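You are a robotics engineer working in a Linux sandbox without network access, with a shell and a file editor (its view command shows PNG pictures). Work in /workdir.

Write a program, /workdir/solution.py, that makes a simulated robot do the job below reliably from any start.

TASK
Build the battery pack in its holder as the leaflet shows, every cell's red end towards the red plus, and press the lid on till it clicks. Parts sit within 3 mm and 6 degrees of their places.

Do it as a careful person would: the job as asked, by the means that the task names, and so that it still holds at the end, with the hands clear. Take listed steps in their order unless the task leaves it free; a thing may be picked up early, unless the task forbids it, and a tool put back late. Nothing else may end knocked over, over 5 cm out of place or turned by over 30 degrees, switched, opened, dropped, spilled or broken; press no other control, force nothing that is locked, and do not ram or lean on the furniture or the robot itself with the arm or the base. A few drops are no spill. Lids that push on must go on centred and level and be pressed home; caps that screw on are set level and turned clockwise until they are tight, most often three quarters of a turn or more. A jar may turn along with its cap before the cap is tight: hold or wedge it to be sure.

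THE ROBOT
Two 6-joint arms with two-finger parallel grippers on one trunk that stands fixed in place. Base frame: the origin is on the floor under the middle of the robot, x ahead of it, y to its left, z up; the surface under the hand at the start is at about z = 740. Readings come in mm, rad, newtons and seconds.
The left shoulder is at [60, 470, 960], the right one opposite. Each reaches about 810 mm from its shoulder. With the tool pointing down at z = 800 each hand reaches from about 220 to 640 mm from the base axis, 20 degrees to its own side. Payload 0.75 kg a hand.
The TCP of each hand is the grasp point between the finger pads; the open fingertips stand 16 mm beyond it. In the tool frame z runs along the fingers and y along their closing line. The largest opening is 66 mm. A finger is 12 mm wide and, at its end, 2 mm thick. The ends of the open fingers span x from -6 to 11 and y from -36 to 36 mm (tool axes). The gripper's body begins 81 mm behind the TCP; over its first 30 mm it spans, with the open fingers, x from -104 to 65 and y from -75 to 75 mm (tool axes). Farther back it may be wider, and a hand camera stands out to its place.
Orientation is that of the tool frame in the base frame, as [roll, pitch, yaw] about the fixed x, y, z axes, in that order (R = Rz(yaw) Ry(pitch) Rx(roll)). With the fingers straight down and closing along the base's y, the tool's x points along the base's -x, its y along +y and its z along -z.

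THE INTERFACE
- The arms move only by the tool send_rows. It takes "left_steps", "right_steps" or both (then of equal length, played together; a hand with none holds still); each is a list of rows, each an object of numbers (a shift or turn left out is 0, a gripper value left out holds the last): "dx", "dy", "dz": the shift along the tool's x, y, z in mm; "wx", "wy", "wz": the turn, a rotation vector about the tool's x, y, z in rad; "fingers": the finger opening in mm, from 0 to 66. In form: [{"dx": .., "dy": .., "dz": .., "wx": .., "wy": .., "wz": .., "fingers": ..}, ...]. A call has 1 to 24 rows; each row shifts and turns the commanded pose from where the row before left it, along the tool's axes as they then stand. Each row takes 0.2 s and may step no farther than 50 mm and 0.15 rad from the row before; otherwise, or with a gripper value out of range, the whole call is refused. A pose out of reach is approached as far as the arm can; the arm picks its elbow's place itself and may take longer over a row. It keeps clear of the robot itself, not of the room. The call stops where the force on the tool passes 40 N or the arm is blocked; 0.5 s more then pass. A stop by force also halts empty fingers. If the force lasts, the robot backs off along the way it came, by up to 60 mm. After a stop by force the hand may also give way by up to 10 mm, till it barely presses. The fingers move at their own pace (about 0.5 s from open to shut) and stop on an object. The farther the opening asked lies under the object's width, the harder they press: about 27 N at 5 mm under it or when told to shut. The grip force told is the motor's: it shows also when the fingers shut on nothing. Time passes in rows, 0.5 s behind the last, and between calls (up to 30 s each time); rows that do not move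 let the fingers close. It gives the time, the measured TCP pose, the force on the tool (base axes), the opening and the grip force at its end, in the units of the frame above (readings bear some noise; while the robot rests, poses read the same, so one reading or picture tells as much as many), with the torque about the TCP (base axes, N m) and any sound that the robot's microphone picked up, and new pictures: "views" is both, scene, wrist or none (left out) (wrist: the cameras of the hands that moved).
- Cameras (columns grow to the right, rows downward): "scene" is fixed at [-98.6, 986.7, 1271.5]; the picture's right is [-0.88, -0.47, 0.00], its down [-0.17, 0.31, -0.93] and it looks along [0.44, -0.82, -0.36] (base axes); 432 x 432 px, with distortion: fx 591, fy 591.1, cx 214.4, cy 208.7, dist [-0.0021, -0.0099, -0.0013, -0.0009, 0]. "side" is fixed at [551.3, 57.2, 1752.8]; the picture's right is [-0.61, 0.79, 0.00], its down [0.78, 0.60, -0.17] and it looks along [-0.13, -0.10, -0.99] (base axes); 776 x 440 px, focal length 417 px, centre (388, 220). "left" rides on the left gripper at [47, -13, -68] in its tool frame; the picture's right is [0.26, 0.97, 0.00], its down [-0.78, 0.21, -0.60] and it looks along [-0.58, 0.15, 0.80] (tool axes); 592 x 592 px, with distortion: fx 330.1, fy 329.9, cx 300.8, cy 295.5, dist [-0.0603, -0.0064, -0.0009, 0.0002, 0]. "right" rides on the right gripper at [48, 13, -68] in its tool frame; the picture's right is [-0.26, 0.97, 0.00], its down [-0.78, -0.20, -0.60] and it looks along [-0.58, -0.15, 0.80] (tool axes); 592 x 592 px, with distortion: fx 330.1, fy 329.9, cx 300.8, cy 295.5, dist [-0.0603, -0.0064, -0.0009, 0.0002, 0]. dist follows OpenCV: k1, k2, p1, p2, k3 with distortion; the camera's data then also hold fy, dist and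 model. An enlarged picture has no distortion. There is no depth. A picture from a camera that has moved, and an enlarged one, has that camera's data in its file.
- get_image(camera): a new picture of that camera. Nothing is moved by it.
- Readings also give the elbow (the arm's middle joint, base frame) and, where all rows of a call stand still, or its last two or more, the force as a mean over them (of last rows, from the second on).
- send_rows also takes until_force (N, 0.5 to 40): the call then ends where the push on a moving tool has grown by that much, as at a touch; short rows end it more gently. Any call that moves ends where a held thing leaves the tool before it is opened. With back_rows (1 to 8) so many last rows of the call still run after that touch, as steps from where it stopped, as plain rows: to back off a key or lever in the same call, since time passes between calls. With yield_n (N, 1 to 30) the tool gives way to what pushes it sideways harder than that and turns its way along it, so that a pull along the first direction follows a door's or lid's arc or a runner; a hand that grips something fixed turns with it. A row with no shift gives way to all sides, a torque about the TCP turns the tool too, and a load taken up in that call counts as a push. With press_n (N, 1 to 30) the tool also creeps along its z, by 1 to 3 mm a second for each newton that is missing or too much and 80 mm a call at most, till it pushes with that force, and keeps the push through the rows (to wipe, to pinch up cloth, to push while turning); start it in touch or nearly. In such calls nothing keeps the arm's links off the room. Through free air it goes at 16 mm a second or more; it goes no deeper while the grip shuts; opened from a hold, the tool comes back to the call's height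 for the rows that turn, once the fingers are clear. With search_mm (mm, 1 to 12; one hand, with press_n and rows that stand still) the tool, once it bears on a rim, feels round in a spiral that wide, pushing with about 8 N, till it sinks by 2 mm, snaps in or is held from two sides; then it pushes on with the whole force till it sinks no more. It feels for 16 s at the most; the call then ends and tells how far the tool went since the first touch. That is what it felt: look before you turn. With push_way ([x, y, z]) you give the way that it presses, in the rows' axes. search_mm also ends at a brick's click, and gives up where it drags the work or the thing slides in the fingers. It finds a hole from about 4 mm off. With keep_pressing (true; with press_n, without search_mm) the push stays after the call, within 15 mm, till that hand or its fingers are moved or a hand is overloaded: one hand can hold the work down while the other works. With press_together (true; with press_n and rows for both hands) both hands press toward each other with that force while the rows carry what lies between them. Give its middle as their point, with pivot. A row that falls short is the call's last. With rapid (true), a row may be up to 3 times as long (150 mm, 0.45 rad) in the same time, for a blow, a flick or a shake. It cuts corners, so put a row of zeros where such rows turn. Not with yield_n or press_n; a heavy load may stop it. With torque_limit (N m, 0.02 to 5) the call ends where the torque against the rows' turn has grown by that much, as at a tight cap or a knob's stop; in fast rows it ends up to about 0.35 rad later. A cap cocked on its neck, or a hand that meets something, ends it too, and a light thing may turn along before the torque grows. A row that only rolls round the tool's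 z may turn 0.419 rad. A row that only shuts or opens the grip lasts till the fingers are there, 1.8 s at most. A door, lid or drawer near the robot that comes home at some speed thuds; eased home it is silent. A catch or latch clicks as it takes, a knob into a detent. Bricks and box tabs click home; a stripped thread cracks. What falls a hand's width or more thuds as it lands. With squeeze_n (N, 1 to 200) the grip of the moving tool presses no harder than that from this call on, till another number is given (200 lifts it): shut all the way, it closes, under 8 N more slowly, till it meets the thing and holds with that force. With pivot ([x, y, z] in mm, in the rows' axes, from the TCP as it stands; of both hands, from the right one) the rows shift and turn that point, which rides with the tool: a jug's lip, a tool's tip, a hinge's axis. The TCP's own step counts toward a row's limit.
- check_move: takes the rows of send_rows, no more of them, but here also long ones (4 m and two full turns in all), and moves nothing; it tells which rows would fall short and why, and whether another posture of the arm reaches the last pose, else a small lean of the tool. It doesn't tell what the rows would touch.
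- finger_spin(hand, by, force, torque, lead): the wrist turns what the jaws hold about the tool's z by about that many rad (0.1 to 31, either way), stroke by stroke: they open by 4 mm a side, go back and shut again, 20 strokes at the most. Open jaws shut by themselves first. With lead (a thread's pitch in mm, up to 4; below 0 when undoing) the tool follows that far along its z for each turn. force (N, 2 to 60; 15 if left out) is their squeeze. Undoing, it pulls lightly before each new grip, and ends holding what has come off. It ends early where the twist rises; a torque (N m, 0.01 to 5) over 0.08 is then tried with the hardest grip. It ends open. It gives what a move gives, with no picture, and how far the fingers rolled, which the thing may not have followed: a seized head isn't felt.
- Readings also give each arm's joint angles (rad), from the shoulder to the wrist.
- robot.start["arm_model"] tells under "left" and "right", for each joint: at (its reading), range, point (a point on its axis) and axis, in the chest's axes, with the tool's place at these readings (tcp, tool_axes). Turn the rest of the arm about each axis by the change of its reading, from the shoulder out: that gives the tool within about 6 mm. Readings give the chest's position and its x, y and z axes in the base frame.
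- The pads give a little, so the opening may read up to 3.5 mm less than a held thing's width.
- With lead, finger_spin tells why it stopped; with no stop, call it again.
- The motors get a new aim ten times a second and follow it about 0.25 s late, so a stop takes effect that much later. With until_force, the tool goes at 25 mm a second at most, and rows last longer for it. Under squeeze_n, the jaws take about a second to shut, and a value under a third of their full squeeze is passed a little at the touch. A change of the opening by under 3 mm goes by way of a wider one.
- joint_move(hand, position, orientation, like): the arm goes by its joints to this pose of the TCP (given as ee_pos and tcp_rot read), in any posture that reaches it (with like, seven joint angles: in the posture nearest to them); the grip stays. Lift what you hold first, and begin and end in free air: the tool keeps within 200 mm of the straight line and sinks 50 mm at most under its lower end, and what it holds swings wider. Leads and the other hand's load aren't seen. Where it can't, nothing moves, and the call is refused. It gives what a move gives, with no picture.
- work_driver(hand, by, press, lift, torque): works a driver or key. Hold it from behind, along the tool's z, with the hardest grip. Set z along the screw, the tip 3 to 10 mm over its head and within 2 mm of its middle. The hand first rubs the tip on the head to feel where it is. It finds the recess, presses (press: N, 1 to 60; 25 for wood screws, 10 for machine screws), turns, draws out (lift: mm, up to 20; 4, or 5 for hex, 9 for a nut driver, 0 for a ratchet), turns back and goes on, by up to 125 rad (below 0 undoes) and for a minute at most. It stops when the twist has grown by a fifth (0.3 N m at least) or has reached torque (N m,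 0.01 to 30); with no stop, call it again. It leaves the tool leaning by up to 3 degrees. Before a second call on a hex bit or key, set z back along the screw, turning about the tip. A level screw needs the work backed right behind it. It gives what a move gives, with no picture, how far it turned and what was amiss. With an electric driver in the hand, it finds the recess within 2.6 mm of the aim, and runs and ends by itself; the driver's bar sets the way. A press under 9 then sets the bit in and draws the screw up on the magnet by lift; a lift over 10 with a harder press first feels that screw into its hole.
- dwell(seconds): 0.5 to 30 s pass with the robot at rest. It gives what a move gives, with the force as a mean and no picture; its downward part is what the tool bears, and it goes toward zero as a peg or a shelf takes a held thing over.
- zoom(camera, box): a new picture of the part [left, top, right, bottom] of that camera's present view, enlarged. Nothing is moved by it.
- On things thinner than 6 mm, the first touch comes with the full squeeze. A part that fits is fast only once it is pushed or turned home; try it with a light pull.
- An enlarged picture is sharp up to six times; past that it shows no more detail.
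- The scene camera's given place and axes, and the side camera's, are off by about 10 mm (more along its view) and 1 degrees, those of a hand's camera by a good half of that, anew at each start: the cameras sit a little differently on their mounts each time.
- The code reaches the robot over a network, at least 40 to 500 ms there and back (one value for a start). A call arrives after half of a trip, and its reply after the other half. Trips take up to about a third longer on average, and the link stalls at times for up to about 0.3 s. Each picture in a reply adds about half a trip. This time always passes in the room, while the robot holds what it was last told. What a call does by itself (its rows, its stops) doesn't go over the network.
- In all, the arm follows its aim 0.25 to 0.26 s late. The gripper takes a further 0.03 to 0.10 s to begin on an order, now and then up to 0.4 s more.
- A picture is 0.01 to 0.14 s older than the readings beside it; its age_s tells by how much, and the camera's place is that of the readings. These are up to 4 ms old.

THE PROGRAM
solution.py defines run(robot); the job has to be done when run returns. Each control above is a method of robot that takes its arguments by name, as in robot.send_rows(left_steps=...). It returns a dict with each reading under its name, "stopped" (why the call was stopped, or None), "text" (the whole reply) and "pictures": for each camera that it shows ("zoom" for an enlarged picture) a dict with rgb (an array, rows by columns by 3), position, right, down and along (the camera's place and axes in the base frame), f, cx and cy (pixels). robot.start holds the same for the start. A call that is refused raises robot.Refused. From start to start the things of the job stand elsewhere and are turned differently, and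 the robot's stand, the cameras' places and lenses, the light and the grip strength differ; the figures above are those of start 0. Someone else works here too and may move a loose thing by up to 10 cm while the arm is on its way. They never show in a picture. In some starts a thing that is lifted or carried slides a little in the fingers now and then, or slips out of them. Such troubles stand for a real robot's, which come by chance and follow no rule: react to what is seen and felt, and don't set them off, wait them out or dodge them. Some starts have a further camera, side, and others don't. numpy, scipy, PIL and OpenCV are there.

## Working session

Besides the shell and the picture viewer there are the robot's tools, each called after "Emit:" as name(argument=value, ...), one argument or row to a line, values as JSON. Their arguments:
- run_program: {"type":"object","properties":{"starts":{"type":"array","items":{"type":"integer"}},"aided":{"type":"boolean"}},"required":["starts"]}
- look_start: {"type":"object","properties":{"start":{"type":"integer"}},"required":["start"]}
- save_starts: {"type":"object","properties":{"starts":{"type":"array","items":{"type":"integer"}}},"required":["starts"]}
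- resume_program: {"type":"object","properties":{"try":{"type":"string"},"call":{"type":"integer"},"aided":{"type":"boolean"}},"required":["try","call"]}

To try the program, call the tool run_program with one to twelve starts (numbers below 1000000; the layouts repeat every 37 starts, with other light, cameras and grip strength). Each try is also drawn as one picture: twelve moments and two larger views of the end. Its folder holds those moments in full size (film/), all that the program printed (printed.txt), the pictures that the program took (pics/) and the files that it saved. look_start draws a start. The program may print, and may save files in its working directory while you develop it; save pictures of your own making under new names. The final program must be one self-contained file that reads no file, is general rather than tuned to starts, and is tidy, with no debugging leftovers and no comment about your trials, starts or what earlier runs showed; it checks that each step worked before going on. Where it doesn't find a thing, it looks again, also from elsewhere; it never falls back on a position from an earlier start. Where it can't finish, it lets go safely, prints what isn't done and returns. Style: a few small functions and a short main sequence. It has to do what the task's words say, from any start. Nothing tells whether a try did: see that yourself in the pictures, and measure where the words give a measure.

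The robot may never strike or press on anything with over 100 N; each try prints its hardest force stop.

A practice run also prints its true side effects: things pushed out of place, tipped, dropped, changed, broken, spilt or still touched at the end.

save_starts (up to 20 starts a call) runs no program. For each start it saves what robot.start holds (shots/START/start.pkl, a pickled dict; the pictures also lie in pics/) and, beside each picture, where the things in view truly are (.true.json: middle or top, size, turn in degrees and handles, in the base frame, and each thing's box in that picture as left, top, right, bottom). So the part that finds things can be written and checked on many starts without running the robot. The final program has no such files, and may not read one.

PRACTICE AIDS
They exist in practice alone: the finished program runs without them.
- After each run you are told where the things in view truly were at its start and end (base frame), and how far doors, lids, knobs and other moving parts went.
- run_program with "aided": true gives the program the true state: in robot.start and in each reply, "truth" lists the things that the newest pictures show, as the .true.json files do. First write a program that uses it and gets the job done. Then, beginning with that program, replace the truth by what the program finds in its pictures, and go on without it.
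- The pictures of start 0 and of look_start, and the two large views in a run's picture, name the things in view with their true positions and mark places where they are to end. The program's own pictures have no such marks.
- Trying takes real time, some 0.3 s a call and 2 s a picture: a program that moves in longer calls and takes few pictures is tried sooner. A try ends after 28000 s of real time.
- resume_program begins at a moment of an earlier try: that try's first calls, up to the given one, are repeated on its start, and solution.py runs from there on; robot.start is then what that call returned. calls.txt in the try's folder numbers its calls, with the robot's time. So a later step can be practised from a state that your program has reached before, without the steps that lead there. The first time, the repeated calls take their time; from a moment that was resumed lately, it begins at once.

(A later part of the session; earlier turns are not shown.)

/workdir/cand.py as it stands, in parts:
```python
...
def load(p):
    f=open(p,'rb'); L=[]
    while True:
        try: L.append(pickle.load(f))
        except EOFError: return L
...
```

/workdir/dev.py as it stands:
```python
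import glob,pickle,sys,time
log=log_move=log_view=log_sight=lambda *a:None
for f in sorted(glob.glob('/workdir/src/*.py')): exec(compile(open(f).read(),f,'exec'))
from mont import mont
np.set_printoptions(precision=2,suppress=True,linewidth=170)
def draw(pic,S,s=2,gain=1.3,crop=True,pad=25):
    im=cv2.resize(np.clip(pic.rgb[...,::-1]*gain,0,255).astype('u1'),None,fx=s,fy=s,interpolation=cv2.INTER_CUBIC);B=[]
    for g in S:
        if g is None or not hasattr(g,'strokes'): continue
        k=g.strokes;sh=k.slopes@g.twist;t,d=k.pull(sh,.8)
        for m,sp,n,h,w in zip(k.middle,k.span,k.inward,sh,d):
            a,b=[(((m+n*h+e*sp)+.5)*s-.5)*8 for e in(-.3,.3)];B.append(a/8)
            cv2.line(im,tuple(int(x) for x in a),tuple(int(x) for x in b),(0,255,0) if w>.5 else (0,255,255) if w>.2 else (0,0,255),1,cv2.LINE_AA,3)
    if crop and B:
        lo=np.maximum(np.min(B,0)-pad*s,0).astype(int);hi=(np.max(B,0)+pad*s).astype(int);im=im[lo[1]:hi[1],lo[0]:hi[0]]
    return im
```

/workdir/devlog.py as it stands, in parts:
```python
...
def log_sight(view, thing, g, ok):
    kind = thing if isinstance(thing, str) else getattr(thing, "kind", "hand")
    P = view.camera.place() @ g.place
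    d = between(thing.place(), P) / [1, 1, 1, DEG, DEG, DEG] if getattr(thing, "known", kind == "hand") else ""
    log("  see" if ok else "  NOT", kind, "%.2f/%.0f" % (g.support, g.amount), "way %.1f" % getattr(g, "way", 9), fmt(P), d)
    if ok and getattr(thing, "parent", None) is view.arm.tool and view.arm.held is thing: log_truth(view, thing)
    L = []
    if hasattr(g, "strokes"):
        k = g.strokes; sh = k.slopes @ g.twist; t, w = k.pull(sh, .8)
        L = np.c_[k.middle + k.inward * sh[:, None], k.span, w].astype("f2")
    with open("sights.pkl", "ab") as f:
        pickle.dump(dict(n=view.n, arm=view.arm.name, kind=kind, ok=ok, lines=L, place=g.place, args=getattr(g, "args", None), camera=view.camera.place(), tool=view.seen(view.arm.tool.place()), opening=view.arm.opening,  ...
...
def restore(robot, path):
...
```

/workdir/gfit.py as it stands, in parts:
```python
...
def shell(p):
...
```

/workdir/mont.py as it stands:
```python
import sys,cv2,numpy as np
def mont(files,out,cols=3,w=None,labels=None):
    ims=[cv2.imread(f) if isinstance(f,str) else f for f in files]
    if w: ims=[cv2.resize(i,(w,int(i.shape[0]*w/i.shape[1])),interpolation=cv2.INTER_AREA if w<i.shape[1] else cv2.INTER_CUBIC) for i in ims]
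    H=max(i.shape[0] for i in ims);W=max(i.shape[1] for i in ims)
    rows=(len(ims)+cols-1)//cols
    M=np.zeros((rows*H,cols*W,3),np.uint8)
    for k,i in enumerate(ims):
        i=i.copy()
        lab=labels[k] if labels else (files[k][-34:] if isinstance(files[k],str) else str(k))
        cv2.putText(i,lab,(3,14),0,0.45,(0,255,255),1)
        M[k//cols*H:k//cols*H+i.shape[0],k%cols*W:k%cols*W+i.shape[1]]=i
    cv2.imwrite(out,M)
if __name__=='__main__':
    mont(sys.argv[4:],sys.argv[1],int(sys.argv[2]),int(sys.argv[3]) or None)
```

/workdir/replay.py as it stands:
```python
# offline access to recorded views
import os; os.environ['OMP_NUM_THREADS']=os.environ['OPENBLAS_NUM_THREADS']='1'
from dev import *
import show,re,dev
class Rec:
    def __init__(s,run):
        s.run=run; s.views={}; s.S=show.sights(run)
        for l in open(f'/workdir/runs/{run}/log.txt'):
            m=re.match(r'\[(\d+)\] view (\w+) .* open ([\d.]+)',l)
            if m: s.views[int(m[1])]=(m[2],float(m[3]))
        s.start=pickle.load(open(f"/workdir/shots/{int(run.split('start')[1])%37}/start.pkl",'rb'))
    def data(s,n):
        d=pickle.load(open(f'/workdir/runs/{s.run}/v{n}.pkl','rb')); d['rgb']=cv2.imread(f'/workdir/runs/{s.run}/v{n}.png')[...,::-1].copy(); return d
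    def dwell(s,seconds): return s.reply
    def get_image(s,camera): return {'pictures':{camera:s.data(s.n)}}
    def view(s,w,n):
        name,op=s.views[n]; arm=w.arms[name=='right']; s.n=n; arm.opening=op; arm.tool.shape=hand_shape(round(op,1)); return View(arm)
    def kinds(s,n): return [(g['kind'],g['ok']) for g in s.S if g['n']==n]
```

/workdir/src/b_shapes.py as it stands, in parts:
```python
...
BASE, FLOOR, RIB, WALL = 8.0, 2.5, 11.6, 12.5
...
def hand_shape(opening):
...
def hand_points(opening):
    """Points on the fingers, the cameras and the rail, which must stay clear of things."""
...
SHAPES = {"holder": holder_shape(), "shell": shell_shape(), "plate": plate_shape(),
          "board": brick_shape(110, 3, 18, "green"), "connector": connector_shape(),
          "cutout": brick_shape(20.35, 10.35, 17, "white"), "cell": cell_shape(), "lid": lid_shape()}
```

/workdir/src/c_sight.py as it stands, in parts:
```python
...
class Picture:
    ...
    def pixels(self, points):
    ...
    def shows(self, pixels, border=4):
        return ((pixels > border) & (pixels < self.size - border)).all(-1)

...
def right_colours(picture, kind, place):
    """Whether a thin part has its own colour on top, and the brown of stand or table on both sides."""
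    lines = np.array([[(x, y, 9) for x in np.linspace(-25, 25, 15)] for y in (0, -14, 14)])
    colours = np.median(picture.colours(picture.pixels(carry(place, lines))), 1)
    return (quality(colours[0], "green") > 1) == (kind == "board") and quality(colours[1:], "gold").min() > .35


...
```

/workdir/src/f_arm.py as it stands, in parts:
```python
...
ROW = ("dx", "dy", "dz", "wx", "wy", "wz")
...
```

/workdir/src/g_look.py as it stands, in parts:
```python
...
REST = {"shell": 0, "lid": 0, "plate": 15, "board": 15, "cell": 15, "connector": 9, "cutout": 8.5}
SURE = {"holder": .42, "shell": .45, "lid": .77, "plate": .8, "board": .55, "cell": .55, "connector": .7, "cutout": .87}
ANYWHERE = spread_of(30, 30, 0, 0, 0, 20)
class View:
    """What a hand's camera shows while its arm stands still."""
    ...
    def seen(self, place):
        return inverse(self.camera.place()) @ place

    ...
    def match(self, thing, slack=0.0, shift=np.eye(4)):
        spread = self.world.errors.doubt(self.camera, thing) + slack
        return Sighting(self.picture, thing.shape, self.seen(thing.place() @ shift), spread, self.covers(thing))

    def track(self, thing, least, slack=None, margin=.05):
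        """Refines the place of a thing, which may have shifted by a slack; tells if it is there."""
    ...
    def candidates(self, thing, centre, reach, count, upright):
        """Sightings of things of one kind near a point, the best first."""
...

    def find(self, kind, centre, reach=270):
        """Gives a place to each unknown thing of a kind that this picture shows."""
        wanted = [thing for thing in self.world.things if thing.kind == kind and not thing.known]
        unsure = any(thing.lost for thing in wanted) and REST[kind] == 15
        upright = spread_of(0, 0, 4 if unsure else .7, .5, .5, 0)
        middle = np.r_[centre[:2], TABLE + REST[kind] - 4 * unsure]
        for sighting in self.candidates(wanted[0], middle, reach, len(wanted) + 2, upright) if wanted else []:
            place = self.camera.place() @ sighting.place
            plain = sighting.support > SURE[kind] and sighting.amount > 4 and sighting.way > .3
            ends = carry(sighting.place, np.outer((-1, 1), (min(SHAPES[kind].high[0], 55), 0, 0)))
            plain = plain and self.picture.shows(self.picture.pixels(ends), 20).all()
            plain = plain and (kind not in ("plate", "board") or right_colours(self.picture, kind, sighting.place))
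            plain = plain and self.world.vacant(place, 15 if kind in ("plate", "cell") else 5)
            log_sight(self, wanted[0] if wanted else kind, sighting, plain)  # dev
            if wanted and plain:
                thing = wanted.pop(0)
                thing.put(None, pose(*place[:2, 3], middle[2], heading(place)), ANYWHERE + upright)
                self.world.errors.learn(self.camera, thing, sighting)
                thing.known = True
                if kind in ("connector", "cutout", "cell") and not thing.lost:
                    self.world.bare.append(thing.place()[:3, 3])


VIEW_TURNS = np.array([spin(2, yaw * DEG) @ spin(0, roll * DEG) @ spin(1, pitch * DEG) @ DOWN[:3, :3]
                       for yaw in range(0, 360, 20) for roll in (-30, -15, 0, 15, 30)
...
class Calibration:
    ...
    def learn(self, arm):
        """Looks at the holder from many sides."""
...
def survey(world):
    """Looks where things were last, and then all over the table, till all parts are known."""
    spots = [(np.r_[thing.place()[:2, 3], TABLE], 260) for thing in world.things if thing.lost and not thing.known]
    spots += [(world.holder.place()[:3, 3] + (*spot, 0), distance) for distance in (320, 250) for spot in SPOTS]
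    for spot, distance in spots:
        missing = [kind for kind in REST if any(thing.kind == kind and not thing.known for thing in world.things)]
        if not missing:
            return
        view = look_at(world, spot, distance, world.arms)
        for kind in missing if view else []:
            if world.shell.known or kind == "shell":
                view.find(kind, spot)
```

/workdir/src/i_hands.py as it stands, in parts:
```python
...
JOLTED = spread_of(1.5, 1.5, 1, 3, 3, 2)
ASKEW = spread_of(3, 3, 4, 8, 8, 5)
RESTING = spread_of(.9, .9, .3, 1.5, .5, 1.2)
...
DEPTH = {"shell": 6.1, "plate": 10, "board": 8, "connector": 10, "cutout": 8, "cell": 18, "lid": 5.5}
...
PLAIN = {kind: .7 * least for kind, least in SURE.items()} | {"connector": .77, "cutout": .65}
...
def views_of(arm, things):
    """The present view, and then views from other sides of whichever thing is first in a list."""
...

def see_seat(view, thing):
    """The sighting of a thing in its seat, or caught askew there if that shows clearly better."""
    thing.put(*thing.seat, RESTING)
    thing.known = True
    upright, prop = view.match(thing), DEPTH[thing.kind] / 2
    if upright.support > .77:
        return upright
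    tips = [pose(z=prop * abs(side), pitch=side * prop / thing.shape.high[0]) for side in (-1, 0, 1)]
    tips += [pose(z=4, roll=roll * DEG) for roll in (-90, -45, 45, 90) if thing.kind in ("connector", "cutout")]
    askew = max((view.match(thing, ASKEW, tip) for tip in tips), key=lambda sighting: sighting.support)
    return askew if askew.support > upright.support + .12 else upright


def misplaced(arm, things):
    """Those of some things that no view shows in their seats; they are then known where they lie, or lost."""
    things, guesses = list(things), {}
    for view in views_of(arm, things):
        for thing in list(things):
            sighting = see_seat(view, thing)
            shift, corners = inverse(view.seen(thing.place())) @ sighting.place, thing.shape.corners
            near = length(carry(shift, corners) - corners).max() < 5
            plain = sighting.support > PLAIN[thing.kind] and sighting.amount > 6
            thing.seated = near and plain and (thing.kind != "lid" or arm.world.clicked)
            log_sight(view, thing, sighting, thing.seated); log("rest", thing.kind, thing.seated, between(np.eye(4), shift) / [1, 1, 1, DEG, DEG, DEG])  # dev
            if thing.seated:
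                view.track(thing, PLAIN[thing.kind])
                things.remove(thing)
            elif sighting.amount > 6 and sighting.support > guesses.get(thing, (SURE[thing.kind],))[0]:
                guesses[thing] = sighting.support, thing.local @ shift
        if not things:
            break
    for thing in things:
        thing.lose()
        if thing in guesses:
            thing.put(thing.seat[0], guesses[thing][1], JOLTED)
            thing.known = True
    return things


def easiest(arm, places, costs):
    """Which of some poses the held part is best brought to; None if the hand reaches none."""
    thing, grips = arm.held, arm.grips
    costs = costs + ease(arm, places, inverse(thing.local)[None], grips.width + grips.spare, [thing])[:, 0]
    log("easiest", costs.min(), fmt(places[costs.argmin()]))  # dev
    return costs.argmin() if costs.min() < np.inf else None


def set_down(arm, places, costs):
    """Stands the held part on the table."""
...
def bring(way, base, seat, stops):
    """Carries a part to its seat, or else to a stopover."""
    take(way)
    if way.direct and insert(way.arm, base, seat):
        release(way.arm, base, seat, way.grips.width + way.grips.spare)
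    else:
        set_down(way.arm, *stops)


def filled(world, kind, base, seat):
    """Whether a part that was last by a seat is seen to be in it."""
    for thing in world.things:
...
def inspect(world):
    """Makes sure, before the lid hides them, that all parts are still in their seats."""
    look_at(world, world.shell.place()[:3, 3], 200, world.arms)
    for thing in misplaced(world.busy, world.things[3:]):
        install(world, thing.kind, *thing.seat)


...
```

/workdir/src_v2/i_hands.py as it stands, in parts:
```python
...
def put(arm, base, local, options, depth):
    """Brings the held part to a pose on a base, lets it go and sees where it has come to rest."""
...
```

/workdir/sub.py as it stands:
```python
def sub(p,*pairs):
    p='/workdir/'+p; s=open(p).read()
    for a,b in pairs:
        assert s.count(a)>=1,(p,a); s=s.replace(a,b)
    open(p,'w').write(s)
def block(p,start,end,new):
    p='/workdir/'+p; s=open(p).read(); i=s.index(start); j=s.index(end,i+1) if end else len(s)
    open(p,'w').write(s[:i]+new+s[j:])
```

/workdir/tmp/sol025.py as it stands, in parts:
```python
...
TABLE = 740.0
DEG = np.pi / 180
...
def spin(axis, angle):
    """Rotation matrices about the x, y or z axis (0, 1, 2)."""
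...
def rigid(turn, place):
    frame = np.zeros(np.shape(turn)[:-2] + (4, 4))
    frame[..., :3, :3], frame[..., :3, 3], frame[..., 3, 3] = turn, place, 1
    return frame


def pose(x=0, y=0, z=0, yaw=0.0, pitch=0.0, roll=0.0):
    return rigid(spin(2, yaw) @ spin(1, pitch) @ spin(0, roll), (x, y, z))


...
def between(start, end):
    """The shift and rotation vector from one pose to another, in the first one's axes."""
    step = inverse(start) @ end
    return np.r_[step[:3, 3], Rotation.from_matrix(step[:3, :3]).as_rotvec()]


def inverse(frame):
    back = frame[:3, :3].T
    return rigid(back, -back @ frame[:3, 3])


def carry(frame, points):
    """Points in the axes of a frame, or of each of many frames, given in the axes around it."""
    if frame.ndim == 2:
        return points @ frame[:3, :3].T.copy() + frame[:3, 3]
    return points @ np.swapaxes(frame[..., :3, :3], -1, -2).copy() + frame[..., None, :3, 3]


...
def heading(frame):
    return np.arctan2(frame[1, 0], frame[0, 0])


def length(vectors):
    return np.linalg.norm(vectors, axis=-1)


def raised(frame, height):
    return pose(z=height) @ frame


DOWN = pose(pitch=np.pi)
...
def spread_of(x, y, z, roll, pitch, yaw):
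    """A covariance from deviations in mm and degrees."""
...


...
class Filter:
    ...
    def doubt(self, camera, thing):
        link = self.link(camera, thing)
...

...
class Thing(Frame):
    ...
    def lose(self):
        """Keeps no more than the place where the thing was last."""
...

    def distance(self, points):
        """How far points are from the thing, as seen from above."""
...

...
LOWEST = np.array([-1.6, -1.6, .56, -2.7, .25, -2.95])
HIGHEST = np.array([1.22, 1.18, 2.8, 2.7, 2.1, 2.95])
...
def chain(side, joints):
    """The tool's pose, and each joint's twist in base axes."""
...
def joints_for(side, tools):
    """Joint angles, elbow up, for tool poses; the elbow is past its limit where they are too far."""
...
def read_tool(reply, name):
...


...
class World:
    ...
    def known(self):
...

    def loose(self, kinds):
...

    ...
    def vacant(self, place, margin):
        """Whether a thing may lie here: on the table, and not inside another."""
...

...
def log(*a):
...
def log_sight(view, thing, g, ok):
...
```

View /workdir/start0/pics/000_scene.png

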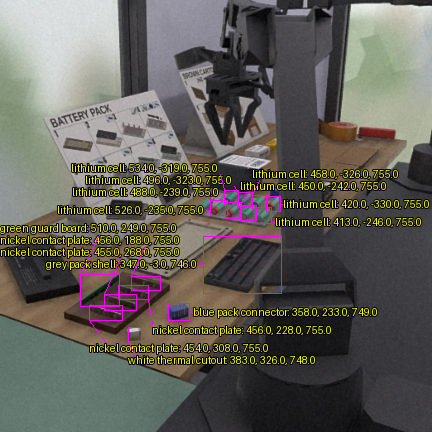

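```bash
cd /workdir && cat > e2.py <<'EOF'
from sub import *
block('src/g_look.py','    def find(self, kind','VIEW_TURNS =','''    def plain(self, kind, sighting):
        """Whether a sighting shows a whole part of a kind beyond doubt."""
        ends = carry(sighting.place, np.outer((-1, 1), (min(SHAPES[kind].high[0], 55), 0, 0)))
        return (sighting.support > SURE[kind] and sighting.amount > 4 and sighting.way > .3
                and self.picture.shows(self.picture.pixels(ends), 20).all()
                and (kind not in ("plate", "board") or right_colours(self.picture, kind, sighting.place)))

    def adopt(self, thing, place, spread, sighting):
        thing.put(None, place, ANYWHERE + spread)
        self.world.errors.learn(self.camera, thing, sighting)
        thing.known = True

    def find(self, kind, centre):
        """Gives a place to each unknown thing of a kind that this picture shows on the table or in its stand."""
        wanted = [thing for thing in self.world.things if thing.kind == kind and not thing.known]
        unsure = any(thing.lost for thing in wanted) and REST[kind] == 15
        upright = spread_of(0, 0, 4 if unsure else .7, .5, .5, 0)
        middle = np.r_[centre[:2], TABLE + REST[kind] - 4 * unsure]
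        for sighting in self.candidates(wanted[0], middle, 270, len(wanted) + 2, upright) if wanted else []:
            place = self.camera.place() @ sighting.place
            plain = self.plain(kind, sighting) and self.world.vacant(place, 15 if kind in ("plate", "cell") else 5)
            log_sight(self, wanted[0] if wanted else kind, sighting, plain)  # dev
            if wanted and plain:
                thing = wanted.pop(0)
                self.adopt(thing, pose(*place[:2, 3], middle[2], heading(place)), upright, sighting)
                if kind in ("connector", "cutout", "cell") and not thing.lost:
                    self.world.bare.append(thing.place()[:3, 3])

    def find_fallen(self, thing):
        """Looks for a lost thing on top of the holder and the pack."""
        holder, lying = self.world.holder, spread_of(0, 0, 5, 4, 4, 0)
        alike = [other.place()[:3, 3] for other in self.world.known() if other.kind == thing.kind]
        middle = holder.place()[:3, 3] + (0, 0, BASE + (WALL if self.world.shell.seated else 4) - thing.shape.low[2])
        for sighting in self.candidates(thing, middle, 150, len(alike) + 2, lying):
            place = self.camera.place() @ sighting.place
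            plain = self.plain(thing.kind, sighting) and holder.distance(place[:3, 3]) < 15
            plain = plain and all(length(place[:3, 3] - other) > 14 for other in alike)
            log_sight(self, thing, sighting, plain)  # dev
            if plain:
                return self.adopt(thing, place, lying, sighting)


''')
sub('src/g_look.py',('''                view.find(kind, spot)
''','''                view.find(kind, spot)
        for thing in world.things if view else []:
            if thing.lost and not thing.known and thing.kind not in ("plate", "board"):
                view.find_fallen(thing)
'''))
block('src/i_hands.py','def see_seat','def easiest','''def see_seat(view, thing):
    """The sighting of a thing in its seat, or caught askew there if that shows clearly better; and its shift."""
    def shift(sighting):
        return inverse(view.seen(thing.place())) @ sighting.place

    thing.put(*thing.seat, RESTING)
    thing.known = True
    best, prop = view.match(thing), DEPTH[thing.kind] / 2
    tips = [pose(z=prop * abs(side), pitch=side * prop / thing.shape.high[0]) for side in (-1, 0, 1)]
    tips += [pose(z=4, roll=roll * DEG) for roll in (-90, -45, 45, 90) if thing.kind in ("connector", "cutout")]
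    least = best.support + .12
    for askew in [view.match(thing, ASKEW, tip) for tip in tips if best.support < .77]:
        if askew.support > least and carry(shift(askew), thing.shape.solids[0])[:, 2].min() > thing.shape.low[2] - 3:
            best, least = askew, askew.support
    return best, shift(best)


def misplaced(arm, things):
    """Those of some things that no view shows in their seats; they are then known where they lie, or lost."""
    things, guesses = list(things), {}
    for view in views_of(arm, things):
        for thing in list(things):
            sighting, shift = see_seat(view, thing)
            rival, corners = guesses.get(thing, (0,))[0], thing.shape.corners
            near = length(carry(shift, corners) - corners).max() < 5
            plain = sighting.support > max(PLAIN[thing.kind], rival - .1) and sighting.amount > 6
            thing.seated = near and plain and (thing.kind != "lid" or arm.world.clicked)
            log_sight(view, thing, sighting, thing.seated); log("rest", thing.kind, thing.seated, between(np.eye(4), shift) / [1, 1, 1, DEG, DEG, DEG])  # dev
            if thing.seated:
                view.track(thing, PLAIN[thing.kind])
                things.remove(thing)
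            elif sighting.amount > 6 and sighting.support > max(rival, SURE[thing.kind]):
                guesses[thing] = sighting.support, thing.local @ shift
        if not things:
            break
    for thing in things:
        thing.lose()
        if thing in guesses:
            thing.put(thing.seat[0], guesses[thing][1], JOLTED)
            thing.known = True
    return things


''')
sub('src/i_hands.py',('''    else:
        set_down(way.arm, *stops)
''','''    else:
        set_down(way.arm, *stops)
        if way.direct and way.thing.kind == "lid":
            inspect(way.arm.world)
'''))
sub('replay.py',("    def dwell(s,seconds): return s.reply\n","    def dwell(s,seconds): return s.reply\n"),
("arm.opening=op; arm.tool.shape=hand_shape(round(op,1)); return View(arm)","""T=chain(arm.side,next(g for g in s.S if g['n']==n)['read'])[0]; arm.robot=s
        s.reply={name+'_ee_pos':T[:3,3],name+'_tcp_rot':Rotation.from_matrix(T[:3,:3]).as_euler('xyz'),name+'_opening':op}; return View(arm)"""))
EOF
python e2.py; W=150 ./lg.sh 025_start89 1225 1300 "PLAN|rest|LOST|SETBACK|NOT cell 0.[6-9]|grasp|down" | head -30; python tr.py 025_start89 1244 cell; ls runs/025_start89/ck*; cat c10.py | head -30
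```

```text
[1226] down 11.0 [-1.18 0.41 -6.91 0.89 -0.12 -0.03]
[1231] NOT cell 0.68/37 (444.4 -54.3 769.8 | 0.4 17.9 -89.3) [-3.06 -0.15 10.07 0.36 17.83 0.01]
[1231] rest cell False [-3.06 -0.15 10.07 0.36 17.83 0.01]
[1233] NOT cell 0.78/28 (444.3 -54.9 764.7 | 2.7 15.3 -89.3) [-2.5 -0.41 4.89 2.68 15.25 -0.27]
[1233] rest cell False [-2.5 -0.41 4.89 2.68 15.25 -0.27]
[1238] NOT cell 0.78/28 (444.3 -55.4 765.5 | -0.3 15.0 -89.1) [-1.94 -0.47 5.71 -0.38 14.93 0.34]
[1238] rest cell False [-1.94 -0.47 5.71 -0.38 14.93 0.34]
[1240] NOT cell 0.78/16 (444.4 -56.5 761.8 | -0.3 14.0 -89.1) [-0.76 -0.51 1.98 -0.33 13.94 0.28]
[1240] rest cell False [-0.76 -0.51 1.98 -0.33 13.94 0.28]
[1244] NOT cell 0.82/25 (444.5 -54.7 769.5 | 1.5 18.2 -89.1) [-2.72 -0.35 9.66 1.43 18.09 -0.03]
[1244] rest cell False [-2.72 -0.35 9.66 1.43 18.09 -0.03]
[1244] LOST cell (444.9 -57.4 759.8 | 0.0 0.1 -89.3)
[1244] PLAN cell 2.06 right at (444.5 -54.7 769.5 | 1.5 18.2 -89.1) grip (0.8 0.0 11.8 | 0.0 21.0 0.0) direct True
[1258] grasp cell 17.1 (0.2 0.0 11.3 | 0.0 21.2 0.0) was (0.2 1.7 11.3 | 0.6 21.2 0.3)
[1260] LOST cell (446.2 -56.2 784.6 | 2.2 17.9 -89.6)
[1260] SETBACK the cell is not in the hand
[1264] NOT cell 0.72/32 (448.1 -53.3 768.6 | 0.6 17.3 -95.1) [-3.86 3.35 8.83 1.49 17.14 -5.81]
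[1264] rest cell False [-3.86 3.35 8.83 1.49 17.14 -5.81]
[1266] NOT cell 0.71/17 (447.1 -54.4 758.9 | -0.5 8.8 -94.3) [-2.81 2.38 -0.9 -0.13 8.69 -4.93]
[1266] rest cell False [-2.81 2.38 -0.9 -0.13 8.69 -4.93]
[1270] NOT cell 0.82/15 (447.5 -56.2 759.5 | -0.6 11.8 -94.4) [-0.95 2.69 -0.33 -0.1 11.75 -5.01]
[1270] rest cell False [-0.95 2.69 -0.33 -0.1 11.75 -5.01]
[1272] NOT cell 0.79/10 (447.5 -56.3 758.8 | -0.6 11.3 -94.4) [-0.74 2.66 -1. -0.06 11.19 -5. ]
[1272] rest cell False [-0.74 2.66 -1. -0.06 11.19 -5. ]
[1276] NOT cell 0.71/24 (448.2 -53.3 769.1 | 0.3 18.0 -95.0) [-3.89 3.4 9.26 1.17 17.85 -5.71]
[1276] rest cell False [-3.89 3.4 9.26 1.17 17.85 -5.71]
[1276] LOST cell (444.8 -57.3 759.8 | 0.0 0.1 -89.3)
[1276] PLAN cell inf left at (447.5 -56.3 759.5 | -0.6 11.8 -94.4) grip (-25.9 0.0 13.0 | 0.0 -49.0 0.0) direct True
[1276] LOST lid (624.0 205.5 740.4 | 0.1 -0.4 169.4)
[1276] LOST cell (293.7 -270.6 754.3 | 0.0 0.1 -93.2)
1244 lithium cell [291.0, -271.0, 755.0] yaw -94.0 tilt 9
1244 lithium cell [467.0, 10.0, 760.0] yaw -90.0 tilt 9
1244 lithium cell [329.0, -273.0, 755.0] yaw -94.0 tilt 9
1244 lithium cell [323.0, -357.0, 755.0] yaw -94.0 tilt 9
1244 lithium cell [467.0, -60.0, 760.0] yaw -90.0 tilt 9
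1244 lithium cell [361.0, -360.0, 755.0] yaw -94.0 tilt 9
1244 lithium cell [467.0, -128.0, 760.0] yaw -90.0 tilt 9
1244 lithium cell [444.0, -57.0, 769.0] yaw -90.0 tilt 19
runs/025_start89/ck1030.pkl
runs/025_start89/ck1062.pkl
runs/025_start89/ck1123.pkl
runs/025_start89/ck1160.pkl
runs/025_start89/ck1196.pkl
runs/025_start89/ck645.pkl
runs/025_start89/ck677.pkl
runs/025_start89/ck723.pkl
runs/025_start89/ck796.pkl
runs/025_start89/ck883.pkl
runs/025_start89/ck934.pkl
runs/025_start89/ck971.pkl
runs/025_start89/ck99.pkl
# offline: inspection and find on recorded views, from a checkpoint
from replay import *
import dev
src=open('devlog.py').read(); exec(src[src.index('def restore'):src.index('def report')])
r=Rec('024_start76'); w=restore(r,'runs/024_start76/ck825.pkl')
fm=lambda P:np.r_[P[:3,3],heading(P)/DEG].round(1)
dev.fmt=fm; dev.log=print
dev.log_sight=lambda v,t,g,ok:print('  ',ok,getattr(t,'kind',t),'%.2f/%.0f'%(g.support,g.amount),fm(v.camera.place()@g.place))
dev.look_at=lambda *a:None
r.n=825; arm=w.arms[0]; arm.opening=66; arm.tool.shape=hand_shape(66)
print([t.kind for t in misplaced(arm,[t for t in w.things[3:] if t.seated])])
for t in w.loose(['cell']): t.lose()
r.view(w,513).find('cell',np.array([395,-26,740.]))
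```

```bash
cd /workdir && cat > c11.py <<'EOF'
from replay import *
import dev
src=open('devlog.py').read(); exec(src[src.index('def restore'):src.index('def report')])
fm=lambda P:np.r_[P[:3,3],Rotation.from_matrix(P[:3,:3]).as_euler('xyz')/DEG].round(1)
dev.fmt=fm; dev.log=lambda *a:None
dev.log_sight=lambda v,t,g,ok:g.support>.4 and print('  ',ok,getattr(t,'kind',t),'%.2f/%.0f'%(g.support,g.amount),'way %.1f'%g.way,fm(v.camera.place()@g.place))
r=Rec('025_start89')
for n in [n for n in r.views if 119<n<175 and r.kinds(n)]:
    w=restore(r,'runs/025_start89/ck99.pkl'); w.shell.lose(); t=time.time()
    r.view(w,n).find_fallen(w.shell); print(n,w.shell.known,'%.1fs'%(time.time()-t))
for n in (1231,1233,1238,1244,1264,1276):
    w=restore(r,'runs/025_start89/ck1196.pkl'); c=w.loose(['cell'])[0]; c.lose(); t=time.time()
    r.view(w,n).find_fallen(c); print(n,c.known,'%.1fs'%(time.time()-t))
EOF
python c11.py
```

```text
   True shell 0.63/507 way 1.0 [438.8 -48.3 754.4  -0.1   0.1 -87.2]
121 True 2.1s
   True shell 0.62/466 way 1.0 [438.9 -48.2 754.4  -0.2   0.2 -87.1]
123 True 1.9s
   True shell 0.68/521 way 1.0 [439.2 -48.8 754.6  -0.4   0.1 -87.2]
128 True 2.3s
   True shell 0.64/439 way 1.0 [439.5 -48.8 753.9  -0.2  -0.1 -87.2]
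130 True 2.1s
   True shell 0.66/388 way 1.0 [439.3 -48.3 754.2  -0.    0.  -87.2]
134 True 1.7s
   True shell 0.69/359 way 1.0 [439.6 -48.1 754.1   0.   -0.2 -87.2]
136 True 1.7s
138 False 0.9s
   False shell 0.59/163 way 1.0 [439.7 -49.6 752.6  -0.1   0.6 -87.1]
141 False 1.5s
143 False 0.3s
145 False 0.1s
   True shell 0.61/297 way 1.0 [439.  -48.5 753.6  -0.1   0.4 -87.3]
147 True 1.7s
149 False 0.0s
151 False 0.0s
153 False 0.1s
   True shell 0.56/201 way 1.0 [441.7 -48.2 754.2   0.5   0.1 -87.2]
157 True 1.6s
   False shell 0.52/189 way -0.5 [441.7 -42.4 752.2   1.5  -1.  -87.6]
159 False 1.4s
   True shell 0.50/196 way 1.0 [441.8 -48.4 755.2   0.7  -0.2 -87.2]
161 True 1.2s
164 False 0.5s
166 False 0.6s
169 False 0.6s
   True shell 0.67/278 way 1.0 [440.7 -48.9 753.7   0.5   0.3 -87.1]
171 True 2.4s
174 False 1.0s
   True cell 0.89/20 way 1.0 [ 467.4 -107.8  765.3    0.     3.7   90.2]
1231 True 1.5s
   False cell 0.88/23 way 1.0 [ 468.  -122.1  766.5    0.2    2.3  -89.2]
   True cell 0.81/31 way 1.0 [444.5 -54.8 765.2  -0.5   7.3 -88.9]
1233 True 1.3s
   False cell 0.94/20 way 0.2 [ 467.5 -107.3  765.3    0.1   -0.1   90.8]
   True cell 0.86/31 way 1.0 [444.4 -54.3 768.1   0.   14.4 -89.1]
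1238 True 1.4s
   True cell 0.81/26 way 1.0 [444.7 -55.5 769.9   0.3   6.9 -89.8]
1244 True 1.6s
   False cell 0.90/25 way 1.0 [ 468.  -122.7  766.     0.2    2.7  -89.2]
   True cell 0.73/32 way 1.0 [448.4 -53.6 768.2  -0.6   5.6 -94.9]
1264 True 1.5s
   False cell 0.93/11 way 1.0 [ 467.7 -124.7  766.5    0.     0.6  -89.2]
   False cell 0.86/21 way 1.0 [443.8   9.2 766.6  -0.1  -0.4 -89.4]
   True cell 0.78/20 way 1.0 [449.7 -42.  769.   -0.4   0.4  84. ]
1276 True 1.7s
```

```bash
cd /workdir && cat > e2.py <<'EOF'
from sub import *
sub('src/g_look.py',('alike = [other.place()[:3, 3] for other','alike = [other for other'),
('''            plain = self.plain(thing.kind, sighting) and holder.distance(place[:3, 3]) < 15
            plain = plain and all(length(place[:3, 3] - other) > 14 for other in alike)
''','''            plain = self.plain(thing.kind, sighting) and holder.distance(place[:3, 3]) < 15
            plain = plain and all(other.distance(place[:3, 3]) or place[2, 3] > other.place()[2, 3] + 11 for other in alike)
'''))
EOF
python e2.py; timeout 560 python s1.py 025_start75 025_start78 025_start79 025_start87 025_start97 025_start98 025_start107 025_start109 025_start82 025_start88 | grep "find"
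```

```text
holder find ok 66 old [0.58 0.61 0.69 0.73 0.79] new [0.58 0.61 0.69 0.73 0.79] moved>1mm 0
holder find no 2 old [0.09 0.09 0.11 0.13 0.13] new [0.09 0.09 0.11 0.12 0.13] moved>1mm 0
shell find ok 10 old [0.56 0.58 0.64 0.69 0.7 ] new [0.56 0.58 0.64 0.7  0.7 ] moved>1mm 0
shell find no 19 old [0.04 0.08 0.12 0.17 0.26] new [0.04 0.07 0.12 0.17 0.27] moved>1mm 2
plate find ok 43 old [0.81 0.83 0.98 0.99 0.99] new [0.81 0.83 0.98 0.99 0.99] moved>1mm 0
plate find no 249 old [0.27 0.43 0.7  0.98 0.99] new [0.27 0.43 0.7  0.98 0.99] moved>1mm 0
board find ok 9 old [0.57 0.64 0.7  0.94 0.95] new [0.84 0.86 0.95 0.97 0.98] moved>1mm 4
board find no 99 old [0.12 0.24 0.51 0.88 0.93] new [0.14 0.25 0.51 0.93 0.96] moved>1mm 21
connector find ok 10 old [0.72 0.73 0.84 0.94 0.95] new [0.72 0.73 0.84 0.94 0.95] moved>1mm 0
connector find no 248 old [0.01 0.03 0.1  0.28 0.8 ] new [0.01 0.03 0.1  0.28 0.8 ] moved>1mm 0
cutout find ok 10 old [0.97 0.97 0.99 0.99 1.  ] new [0.97 0.97 0.99 0.99 1.  ] moved>1mm 0
cutout find no 46 old [0.26 0.34 0.56 0.67 0.93] new [0.26 0.35 0.57 0.67 0.93] moved>1mm 0
cell find ok 85 old [0.6  0.7  0.85 0.91 0.95] new [0.6  0.8  0.89 0.95 0.98] moved>1mm 2
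cell find no 416 old [0.01 0.06 0.17 0.83 0.93] new [0.01 0.05 0.18 0.86 0.97] moved>1mm 83
lid find ok 10 old [0.6  0.83 0.91 0.94 0.95] new [0.6  0.83 0.91 0.94 0.95] moved>1mm 0
lid find no 81 old [0.04 0.09 0.18 0.45 0.92] new [0.04 0.09 0.18 0.45 0.92] moved>1mm 0
```

```bash
cd /workdir && cat > e2.py <<'EOF'
from sub import *
sub('src/g_look.py',('"lid": .77, "plate": .8, "board": .55, "cell": .55,','"lid": .7, "plate": .8, "board": .75, "cell": .7,'))
EOF
python e2.py; cat > m7.py <<'EOF'
def run(robot):
    for cam in ("scene", "side", "left", "right"):
        try: robot.get_image(camera=cam)
        except Exception as e: print(cam, e)
    r = robot.start; out = []; rng = np.random.default_rng(0)
    print(r["left_ee_pos"], r["left_tcp_rot"], r["left_force"], r["left_joint angles"], r["left_elbow"])
    now = read_tool(r, "left")
    for k in range(260):
        R = spin(2, rng.uniform(-180, 180) * DEG) @ spin(1, rng.uniform(-45, 45) * DEG) @ spin(0, rng.uniform(-15, 15) * DEG) @ DOWN[:3, :3]
        y, z = rng.uniform(-80, 450), rng.choice([765, 790, 820, 880, 950])
        A, B = rigid(R, (430, y, z)), rigid(R, (130, y, z))
        J = joints_for(-1, np.array([A, rigid(R, (300, y, z))]))
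        if not ((J > LOWEST) & (J < HIGHEST)).all(): continue
        up = raised(now, 80)
        rows = [dict(zip(ROW, between(a, b).tolist())) for a, b in ((now, up), (up, A), (A, B))]
        t = robot.check_move(left_steps=rows)["text"]
        out.append((A, B, t))
        if len(out) < 3: print(t[:500])
    pickle.dump(out, open("probe.pkl", "wb")); print(len(out))
EOF
sed -i 's/range(260)/range(700)/' m7.py; ./mk.sh m7.py; sed -n 120,128p runs/025_start98/calls.txt
```

```text
120 263.9 s send_rows
121 267.1 s send_rows
122 267.9 s send_rows
123 268.1 s get_image
124 269.5 s send_rows
125 271.4 s send_rows
126 273.2 s send_rows
127 274.0 s send_rows
128 275.4 s send_rows
```

Emit:
resume_program(
  try="025_start98",
  call=125,
  aided=true,
)

```text
start 98: the program ran to its end; ended at 326 s after 445 calls; force stops 0; side effects: none; picture: runs/029_start98/film.png
truly, at the start (base frame, mm): grey pack shell middle [301.0, -97.0, 746.0], turned -90.0 degrees; nickel contact plate middle [318.0, 210.0, 755.0], turned -103.0 degrees; nickel contact plate middle [309.0, 171.0, 755.0], turned -103.0 degrees; nickel contact plate middle [300.0, 132.0, 755.0], turned -103.0 degrees; nickel contact plate middle [290.0, 93.0, 755.0], turned -103.0 degrees; green guard board middle [358.0, 139.0, 755.0], turned -103.0 degrees; blue pack connector middle [477.0, 63.0, 749.0], turned -175.0 degrees; white thermal cutout middle [438.0, 67.0, 748.0], turned 101.0 degrees; lithium cell middle [375.0, -330.0, 755.0], turned -83.0 degrees; lithium cell middle [385.0, -413.0, 755.0], turned 97.0 degrees; lithium cell middle [413.0, -325.0, 755.0], turned -83.0 degrees; lithium cell middle [423.0, -409.0, 755.0], turned -83.0 degrees; lithium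 cell middle [451.0, -321.0, 755.0], turned 97.0 degrees; lithium cell middle [461.0, -404.0, 755.0], turned -83.0 degrees; lithium cell middle [489.0, -317.0, 755.0], turned 97.0 degrees; lithium cell middle [498.0, -400.0, 755.0], turned -83.0 degrees
truly, at the end (base frame, mm): grey pack shell middle [459.0, -110.0, 754.0], turned -90.0 degrees; nickel contact plate middle [318.0, 210.0, 755.0], turned -103.0 degrees; nickel contact plate middle [309.0, 171.0, 755.0], turned -103.0 degrees; nickel contact plate middle [300.0, 132.0, 755.0], turned -103.0 degrees; nickel contact plate middle [290.0, 93.0, 755.0], turned -103.0 degrees; green guard board middle [358.0, 139.0, 755.0], turned -103.0 degrees; blue pack connector middle [477.0, 63.0, 749.0], turned -175.0 degrees; white thermal cutout middle [438.0, 67.0, 748.0], turned 101.0 degrees; lithium cell middle [375.0, -330.0, 755.0], turned -83.0 degrees; lithium cell middle [385.0, -413.0, 755.0], turned 97.0 degrees; lithium cell middle [413.0, -325.0, 755.0], turned -83.0 degrees; lithium cell middle [423.0, -409.0, 755.0], turned -83.0 degrees; lithium cell middle [451.0, -321.0, 755.0], turned 97.0 degrees; lithium cell middle [461.0, -404.0, 755.0], turned -83.0 degrees; lithium cell middle [489.0, -317.0, 755.0], turned 97.0 degrees; lithium cell middle [498.0, -400.0, 755.0], turned -83.0 degrees
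[332.2, 236.3, 797.0] [3.131, -0.498, -0.061] [-2.3, 7.0, 24.7] [0.906, 0.272, 0.0, 2.349, -1.155, 0.393, -1.239] [145.0, 361.1, 1233.0]
left hand would fall short: row 3 (row 3: the arm would meet the robot's body; short by 190.0 mm and 0.0 rad; no clear posture reaches the last pose from here)
left hand would fall short: row 2, 3 (row 2: joint 6 at its end (1 is at the shoulder); short by 82.0 mm and 1.012 rad; no clear posture reaches the last pose from here)
441
```

```bash
cd /workdir && ls runs/029_start98/pics | tail -8; cat mont.py; python - <<'EOF'
import glob,cv2
from mont import mont
F=sorted(glob.glob('runs/029_start98/pics/*.png'))[-4:]
print(F); mont([cv2.imread(f) for f in F],'tmp/m.png',2,None,[f[-14:] for f in F])
EOF
```

```text
155_scene.json
155_scene.png
156_side.json
156_side.png
157_left.json
157_left.png
158_right.json
158_right.png
import sys,cv2,numpy as np
def mont(files,out,cols=3,w=None,labels=None):
    ims=[cv2.imread(f) if isinstance(f,str) else f for f in files]
    if w: ims=[cv2.resize(i,(w,int(i.shape[0]*w/i.shape[1])),interpolation=cv2.INTER_AREA if w<i.shape[1] else cv2.INTER_CUBIC) for i in ims]
    H=max(i.shape[0] for i in ims);W=max(i.shape[1] for i in ims)
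    rows=(len(ims)+cols-1)//cols
    M=np.zeros((rows*H,cols*W,3),np.uint8)
    for k,i in enumerate(ims):
        i=i.copy()
        lab=labels[k] if labels else (files[k][-34:] if isinstance(files[k],str) else str(k))
        cv2.putText(i,lab,(3,14),0,0.45,(0,255,255),1)
        M[k//cols*H:k//cols*H+i.shape[0],k%cols*W:k%cols*W+i.shape[1]]=i
    cv2.imwrite(out,M)
if __name__=='__main__':
    mont(sys.argv[4:],sys.argv[1],int(sys.argv[2]),int(sys.argv[3]) or None)
['runs/029_start98/pics/155_scene.png', 'runs/029_start98/pics/156_side.png', 'runs/029_start98/pics/157_left.png', 'runs/029_start98/pics/158_right.png']
```

View /workdir/tmp/m.png

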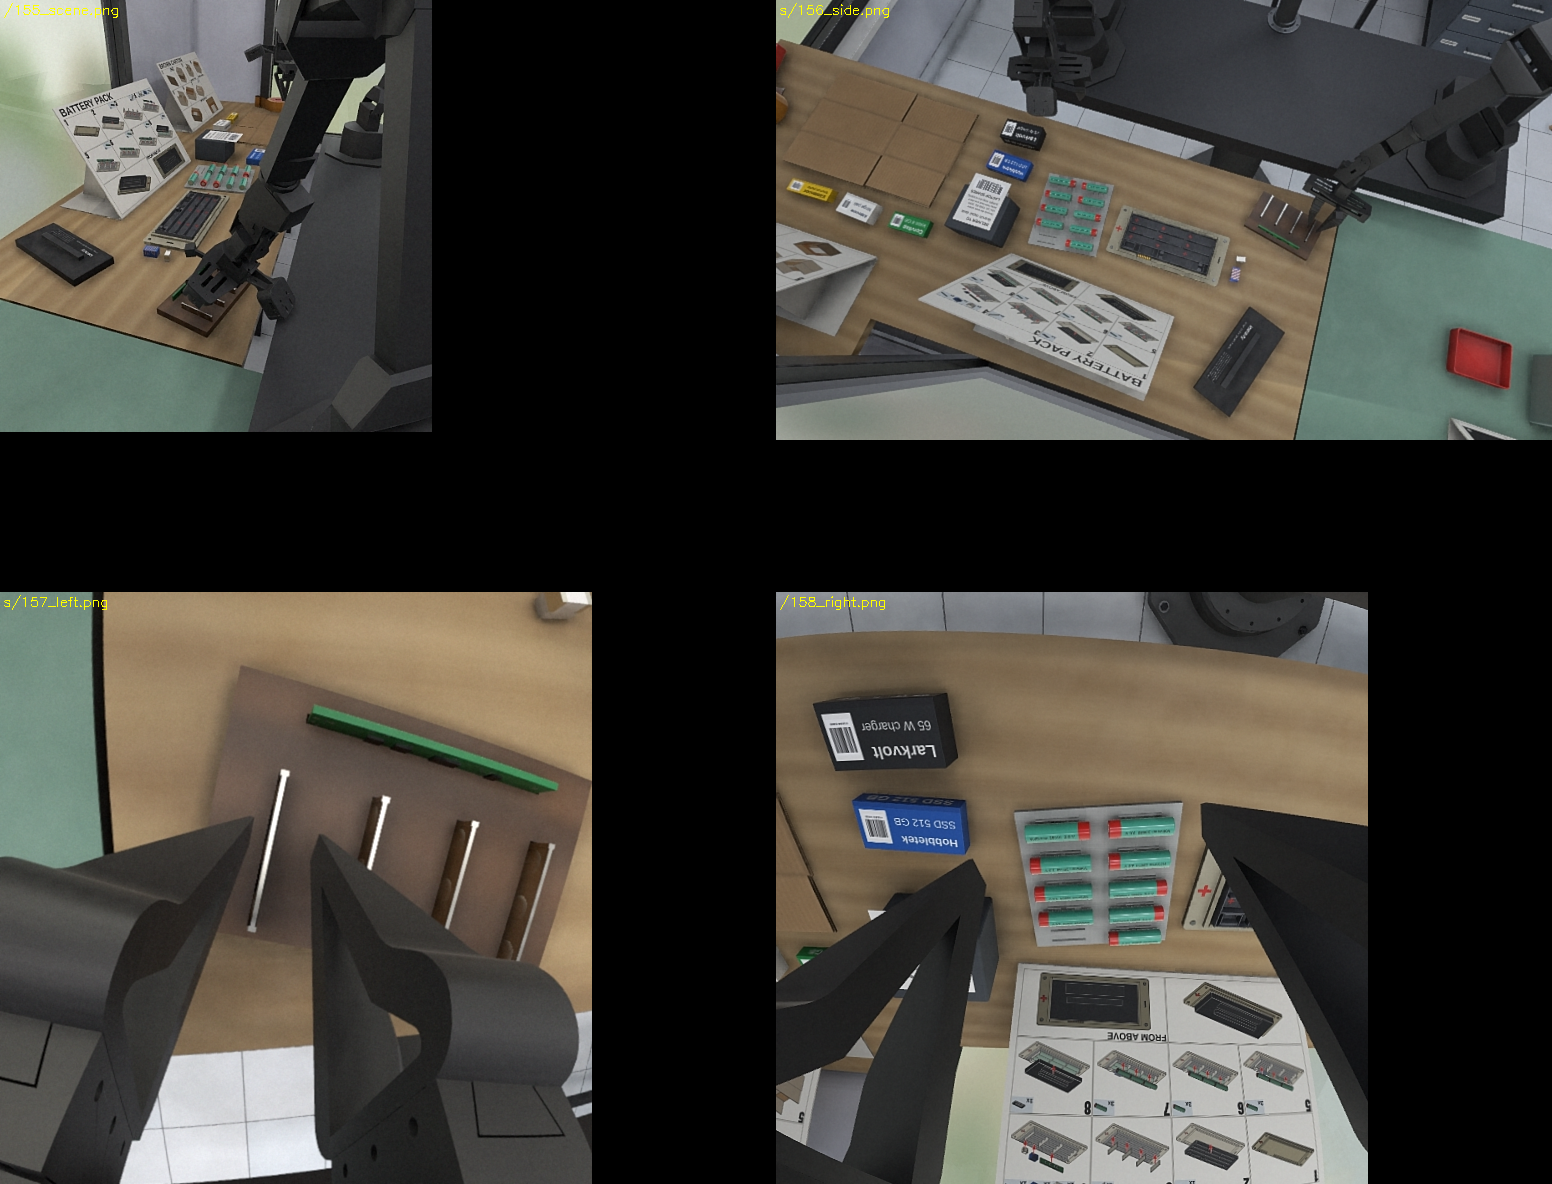

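```bash
cd /workdir && cat > b8.py <<'EOF'
from dev import *
import re
P=pickle.load(open('runs/029_start98/probe.pkl','rb')); D=[];free=[]
for A,B,t in P:
    m=re.search(r"short: row 3 \(row 3: the arm would meet the robot's body; short by ([\d.]+) mm and ([\d.]+)",t)
    if m:
        T=B.copy();T[0,3]+=float(m[1]);D.append(T)
    elif 'short' not in t: free.append(B)
print(len(D),len(free),collections.Counter(re.sub(r'[\d.]+','#',t)[:90] for _,_,t in P).most_common(6))
H=hand_points(20)
for z in (765,790,820,880,950):
    o=[]
    for T in D:
        if T[2,3]==z:
            W=carry(T,H); o.append('%d:%d(%d,z%d)'%(T[1,3],T[0,3],W[W[:,0].argmin(),0],W[W[:,0].argmin(),2]))
    print(z,' '.join(o[:22]))
print([(int(B[1,3]),int(B[2,3])) for B in free])
pickle.dump((D,free),open('tmp/b8.pkl','wb'))
EOF
python b8.py
```

```text
165 95 [('left hand would fall short: row #, # (row #: joint # at its end (# is at the shoulder); sh', 179), ("left hand would fall short: row # (row #: the arm would meet the robot's body; short by # ", 165), ('every row is in reach', 95), ("left hand would fall short: row #, # (row #: the arm can't take that pose from this postur", 2)]
765 329:299(181,z838) 143:335(200,z805) 231:213(165,z842) -7:269(174,z951) 437:296(180,z847) 201:283(168,z878) 333:231(162,z855) 203:202(176,z858) 307:208(163,z844) 310:240(169,z854) 412:221(175,z865) 199:214(125,z868) 304:332(160,z878) 221:225(184,z845) 341:264(184,z831) 49:254(174,z846) 71:196(125,z887) 62:218(142,z884) 144:269(181,z803) 100:278(185,z804) 335:226(158,z850) 220:313(189,z830)
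790 84:278(169,z962) 102:320(189,z943) 386:197(121,z905) 19:216(97,z865) 129:299(177,z844) 276:230(146,z865) 243:226(142,z868) 146:246(163,z975) 323:206(174,z867) 113:270(140,z949) 374:235(131,z966) 152:236(128,z968) 253:220(98,z862) 393:280(154,z856) 161:216(151,z883) 294:224(153,z867) 252:226(153,z873) 183:295(121,z895) 82:216(154,z884) 276:203(167,z871) 440:210(157,z853) 136:232(140,z856)
820 374:320(166,z958) 127:207(138,z910) 48:208(91,z899) 267:201(165,z898) 357:225(94,z874) 297:208(150,z914) 43:206(120,z922) 288:224(130,z874) 355:239(167,z889) 434:238(136,z919) 118:217(137,z894) 69:206(144,z914) 140:194(104,z928) 117:223(100,z882) 349:207(145,z914) 98:203(98,z907) -1:210(134,z884) 128:230(86,z970) 160:225(111,z992) 271:205(172,z904) 294:213(118,z916) 150:202(177,z897)
880 342:196(88,z1028) 412:252(117,z925) 428:191(146,z958) 430:196(109,z953) 363:141(103,z957) 449:192(125,z966) 353:222(140,z940) 418:191(122,z969) 343:198(105,z918) 381:170(134,z1017) 356:133(46,z927) 398:179(131,z951) 387:167(98,z968) 377:150(72,z958) 376:154(71,z958) 381:189(100,z950)
950 411:168(24,z1083) 376:136(81,z1021) 426:134(99,z1030) 441:192(53,z1087) 424:155(21,z993) 435:168(86,z1017) 395:181(89,z991)
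[(284, 880), (321, 880), (413, 950), (356, 880), (217, 880), (13, 880), (380, 950), (348, 950), (343, 950), (127, 950), (332, 880), (245, 880), (111, 950), (221, 880), (82, 880), (278, 950), (120, 880), (120, 950), (274, 880), (317, 950), (170, 950), (225, 880), (172, 880), (374, 950), (-15, 880), (124, 880), (219, 950), (367, 950), (328, 950), (401, 950), (220, 950), (360, 950), (291, 950), (46, 880), (44, 950), (59, 950), (286, 880), (284, 880), (257, 950), (404, 950), (319, 950), (51, 880), (135, 880), (137, 880), (225, 950), (216, 880), (179, 880), (239, 880), (-13, 950), (405, 950), (51, 950), (185, 950), (147, 950), (135, 950), (75, 880), (98, 950), (170, 950), (15, 950), (35, 950), (73, 950), (270, 880), (141, 950), (18, 950), (58, 950), (296, 950), (271, 880), (161, 880), (313, 880), (198, 880), (69, 880), (371, 950), (326, 950), (394, 950), (203, 880), (167, 950), (257, 950), (84, 880), (116, 880), (302, 950), (322, 880), (202, 880), (294, 880), (147, 950), (100, 880), (114, 950), (264, 880), (200, 950), (333, 880), (114, 880), (332, 880), (331, 880), (295, 880), (232, 880), (132, 950), (290, 950)]
```

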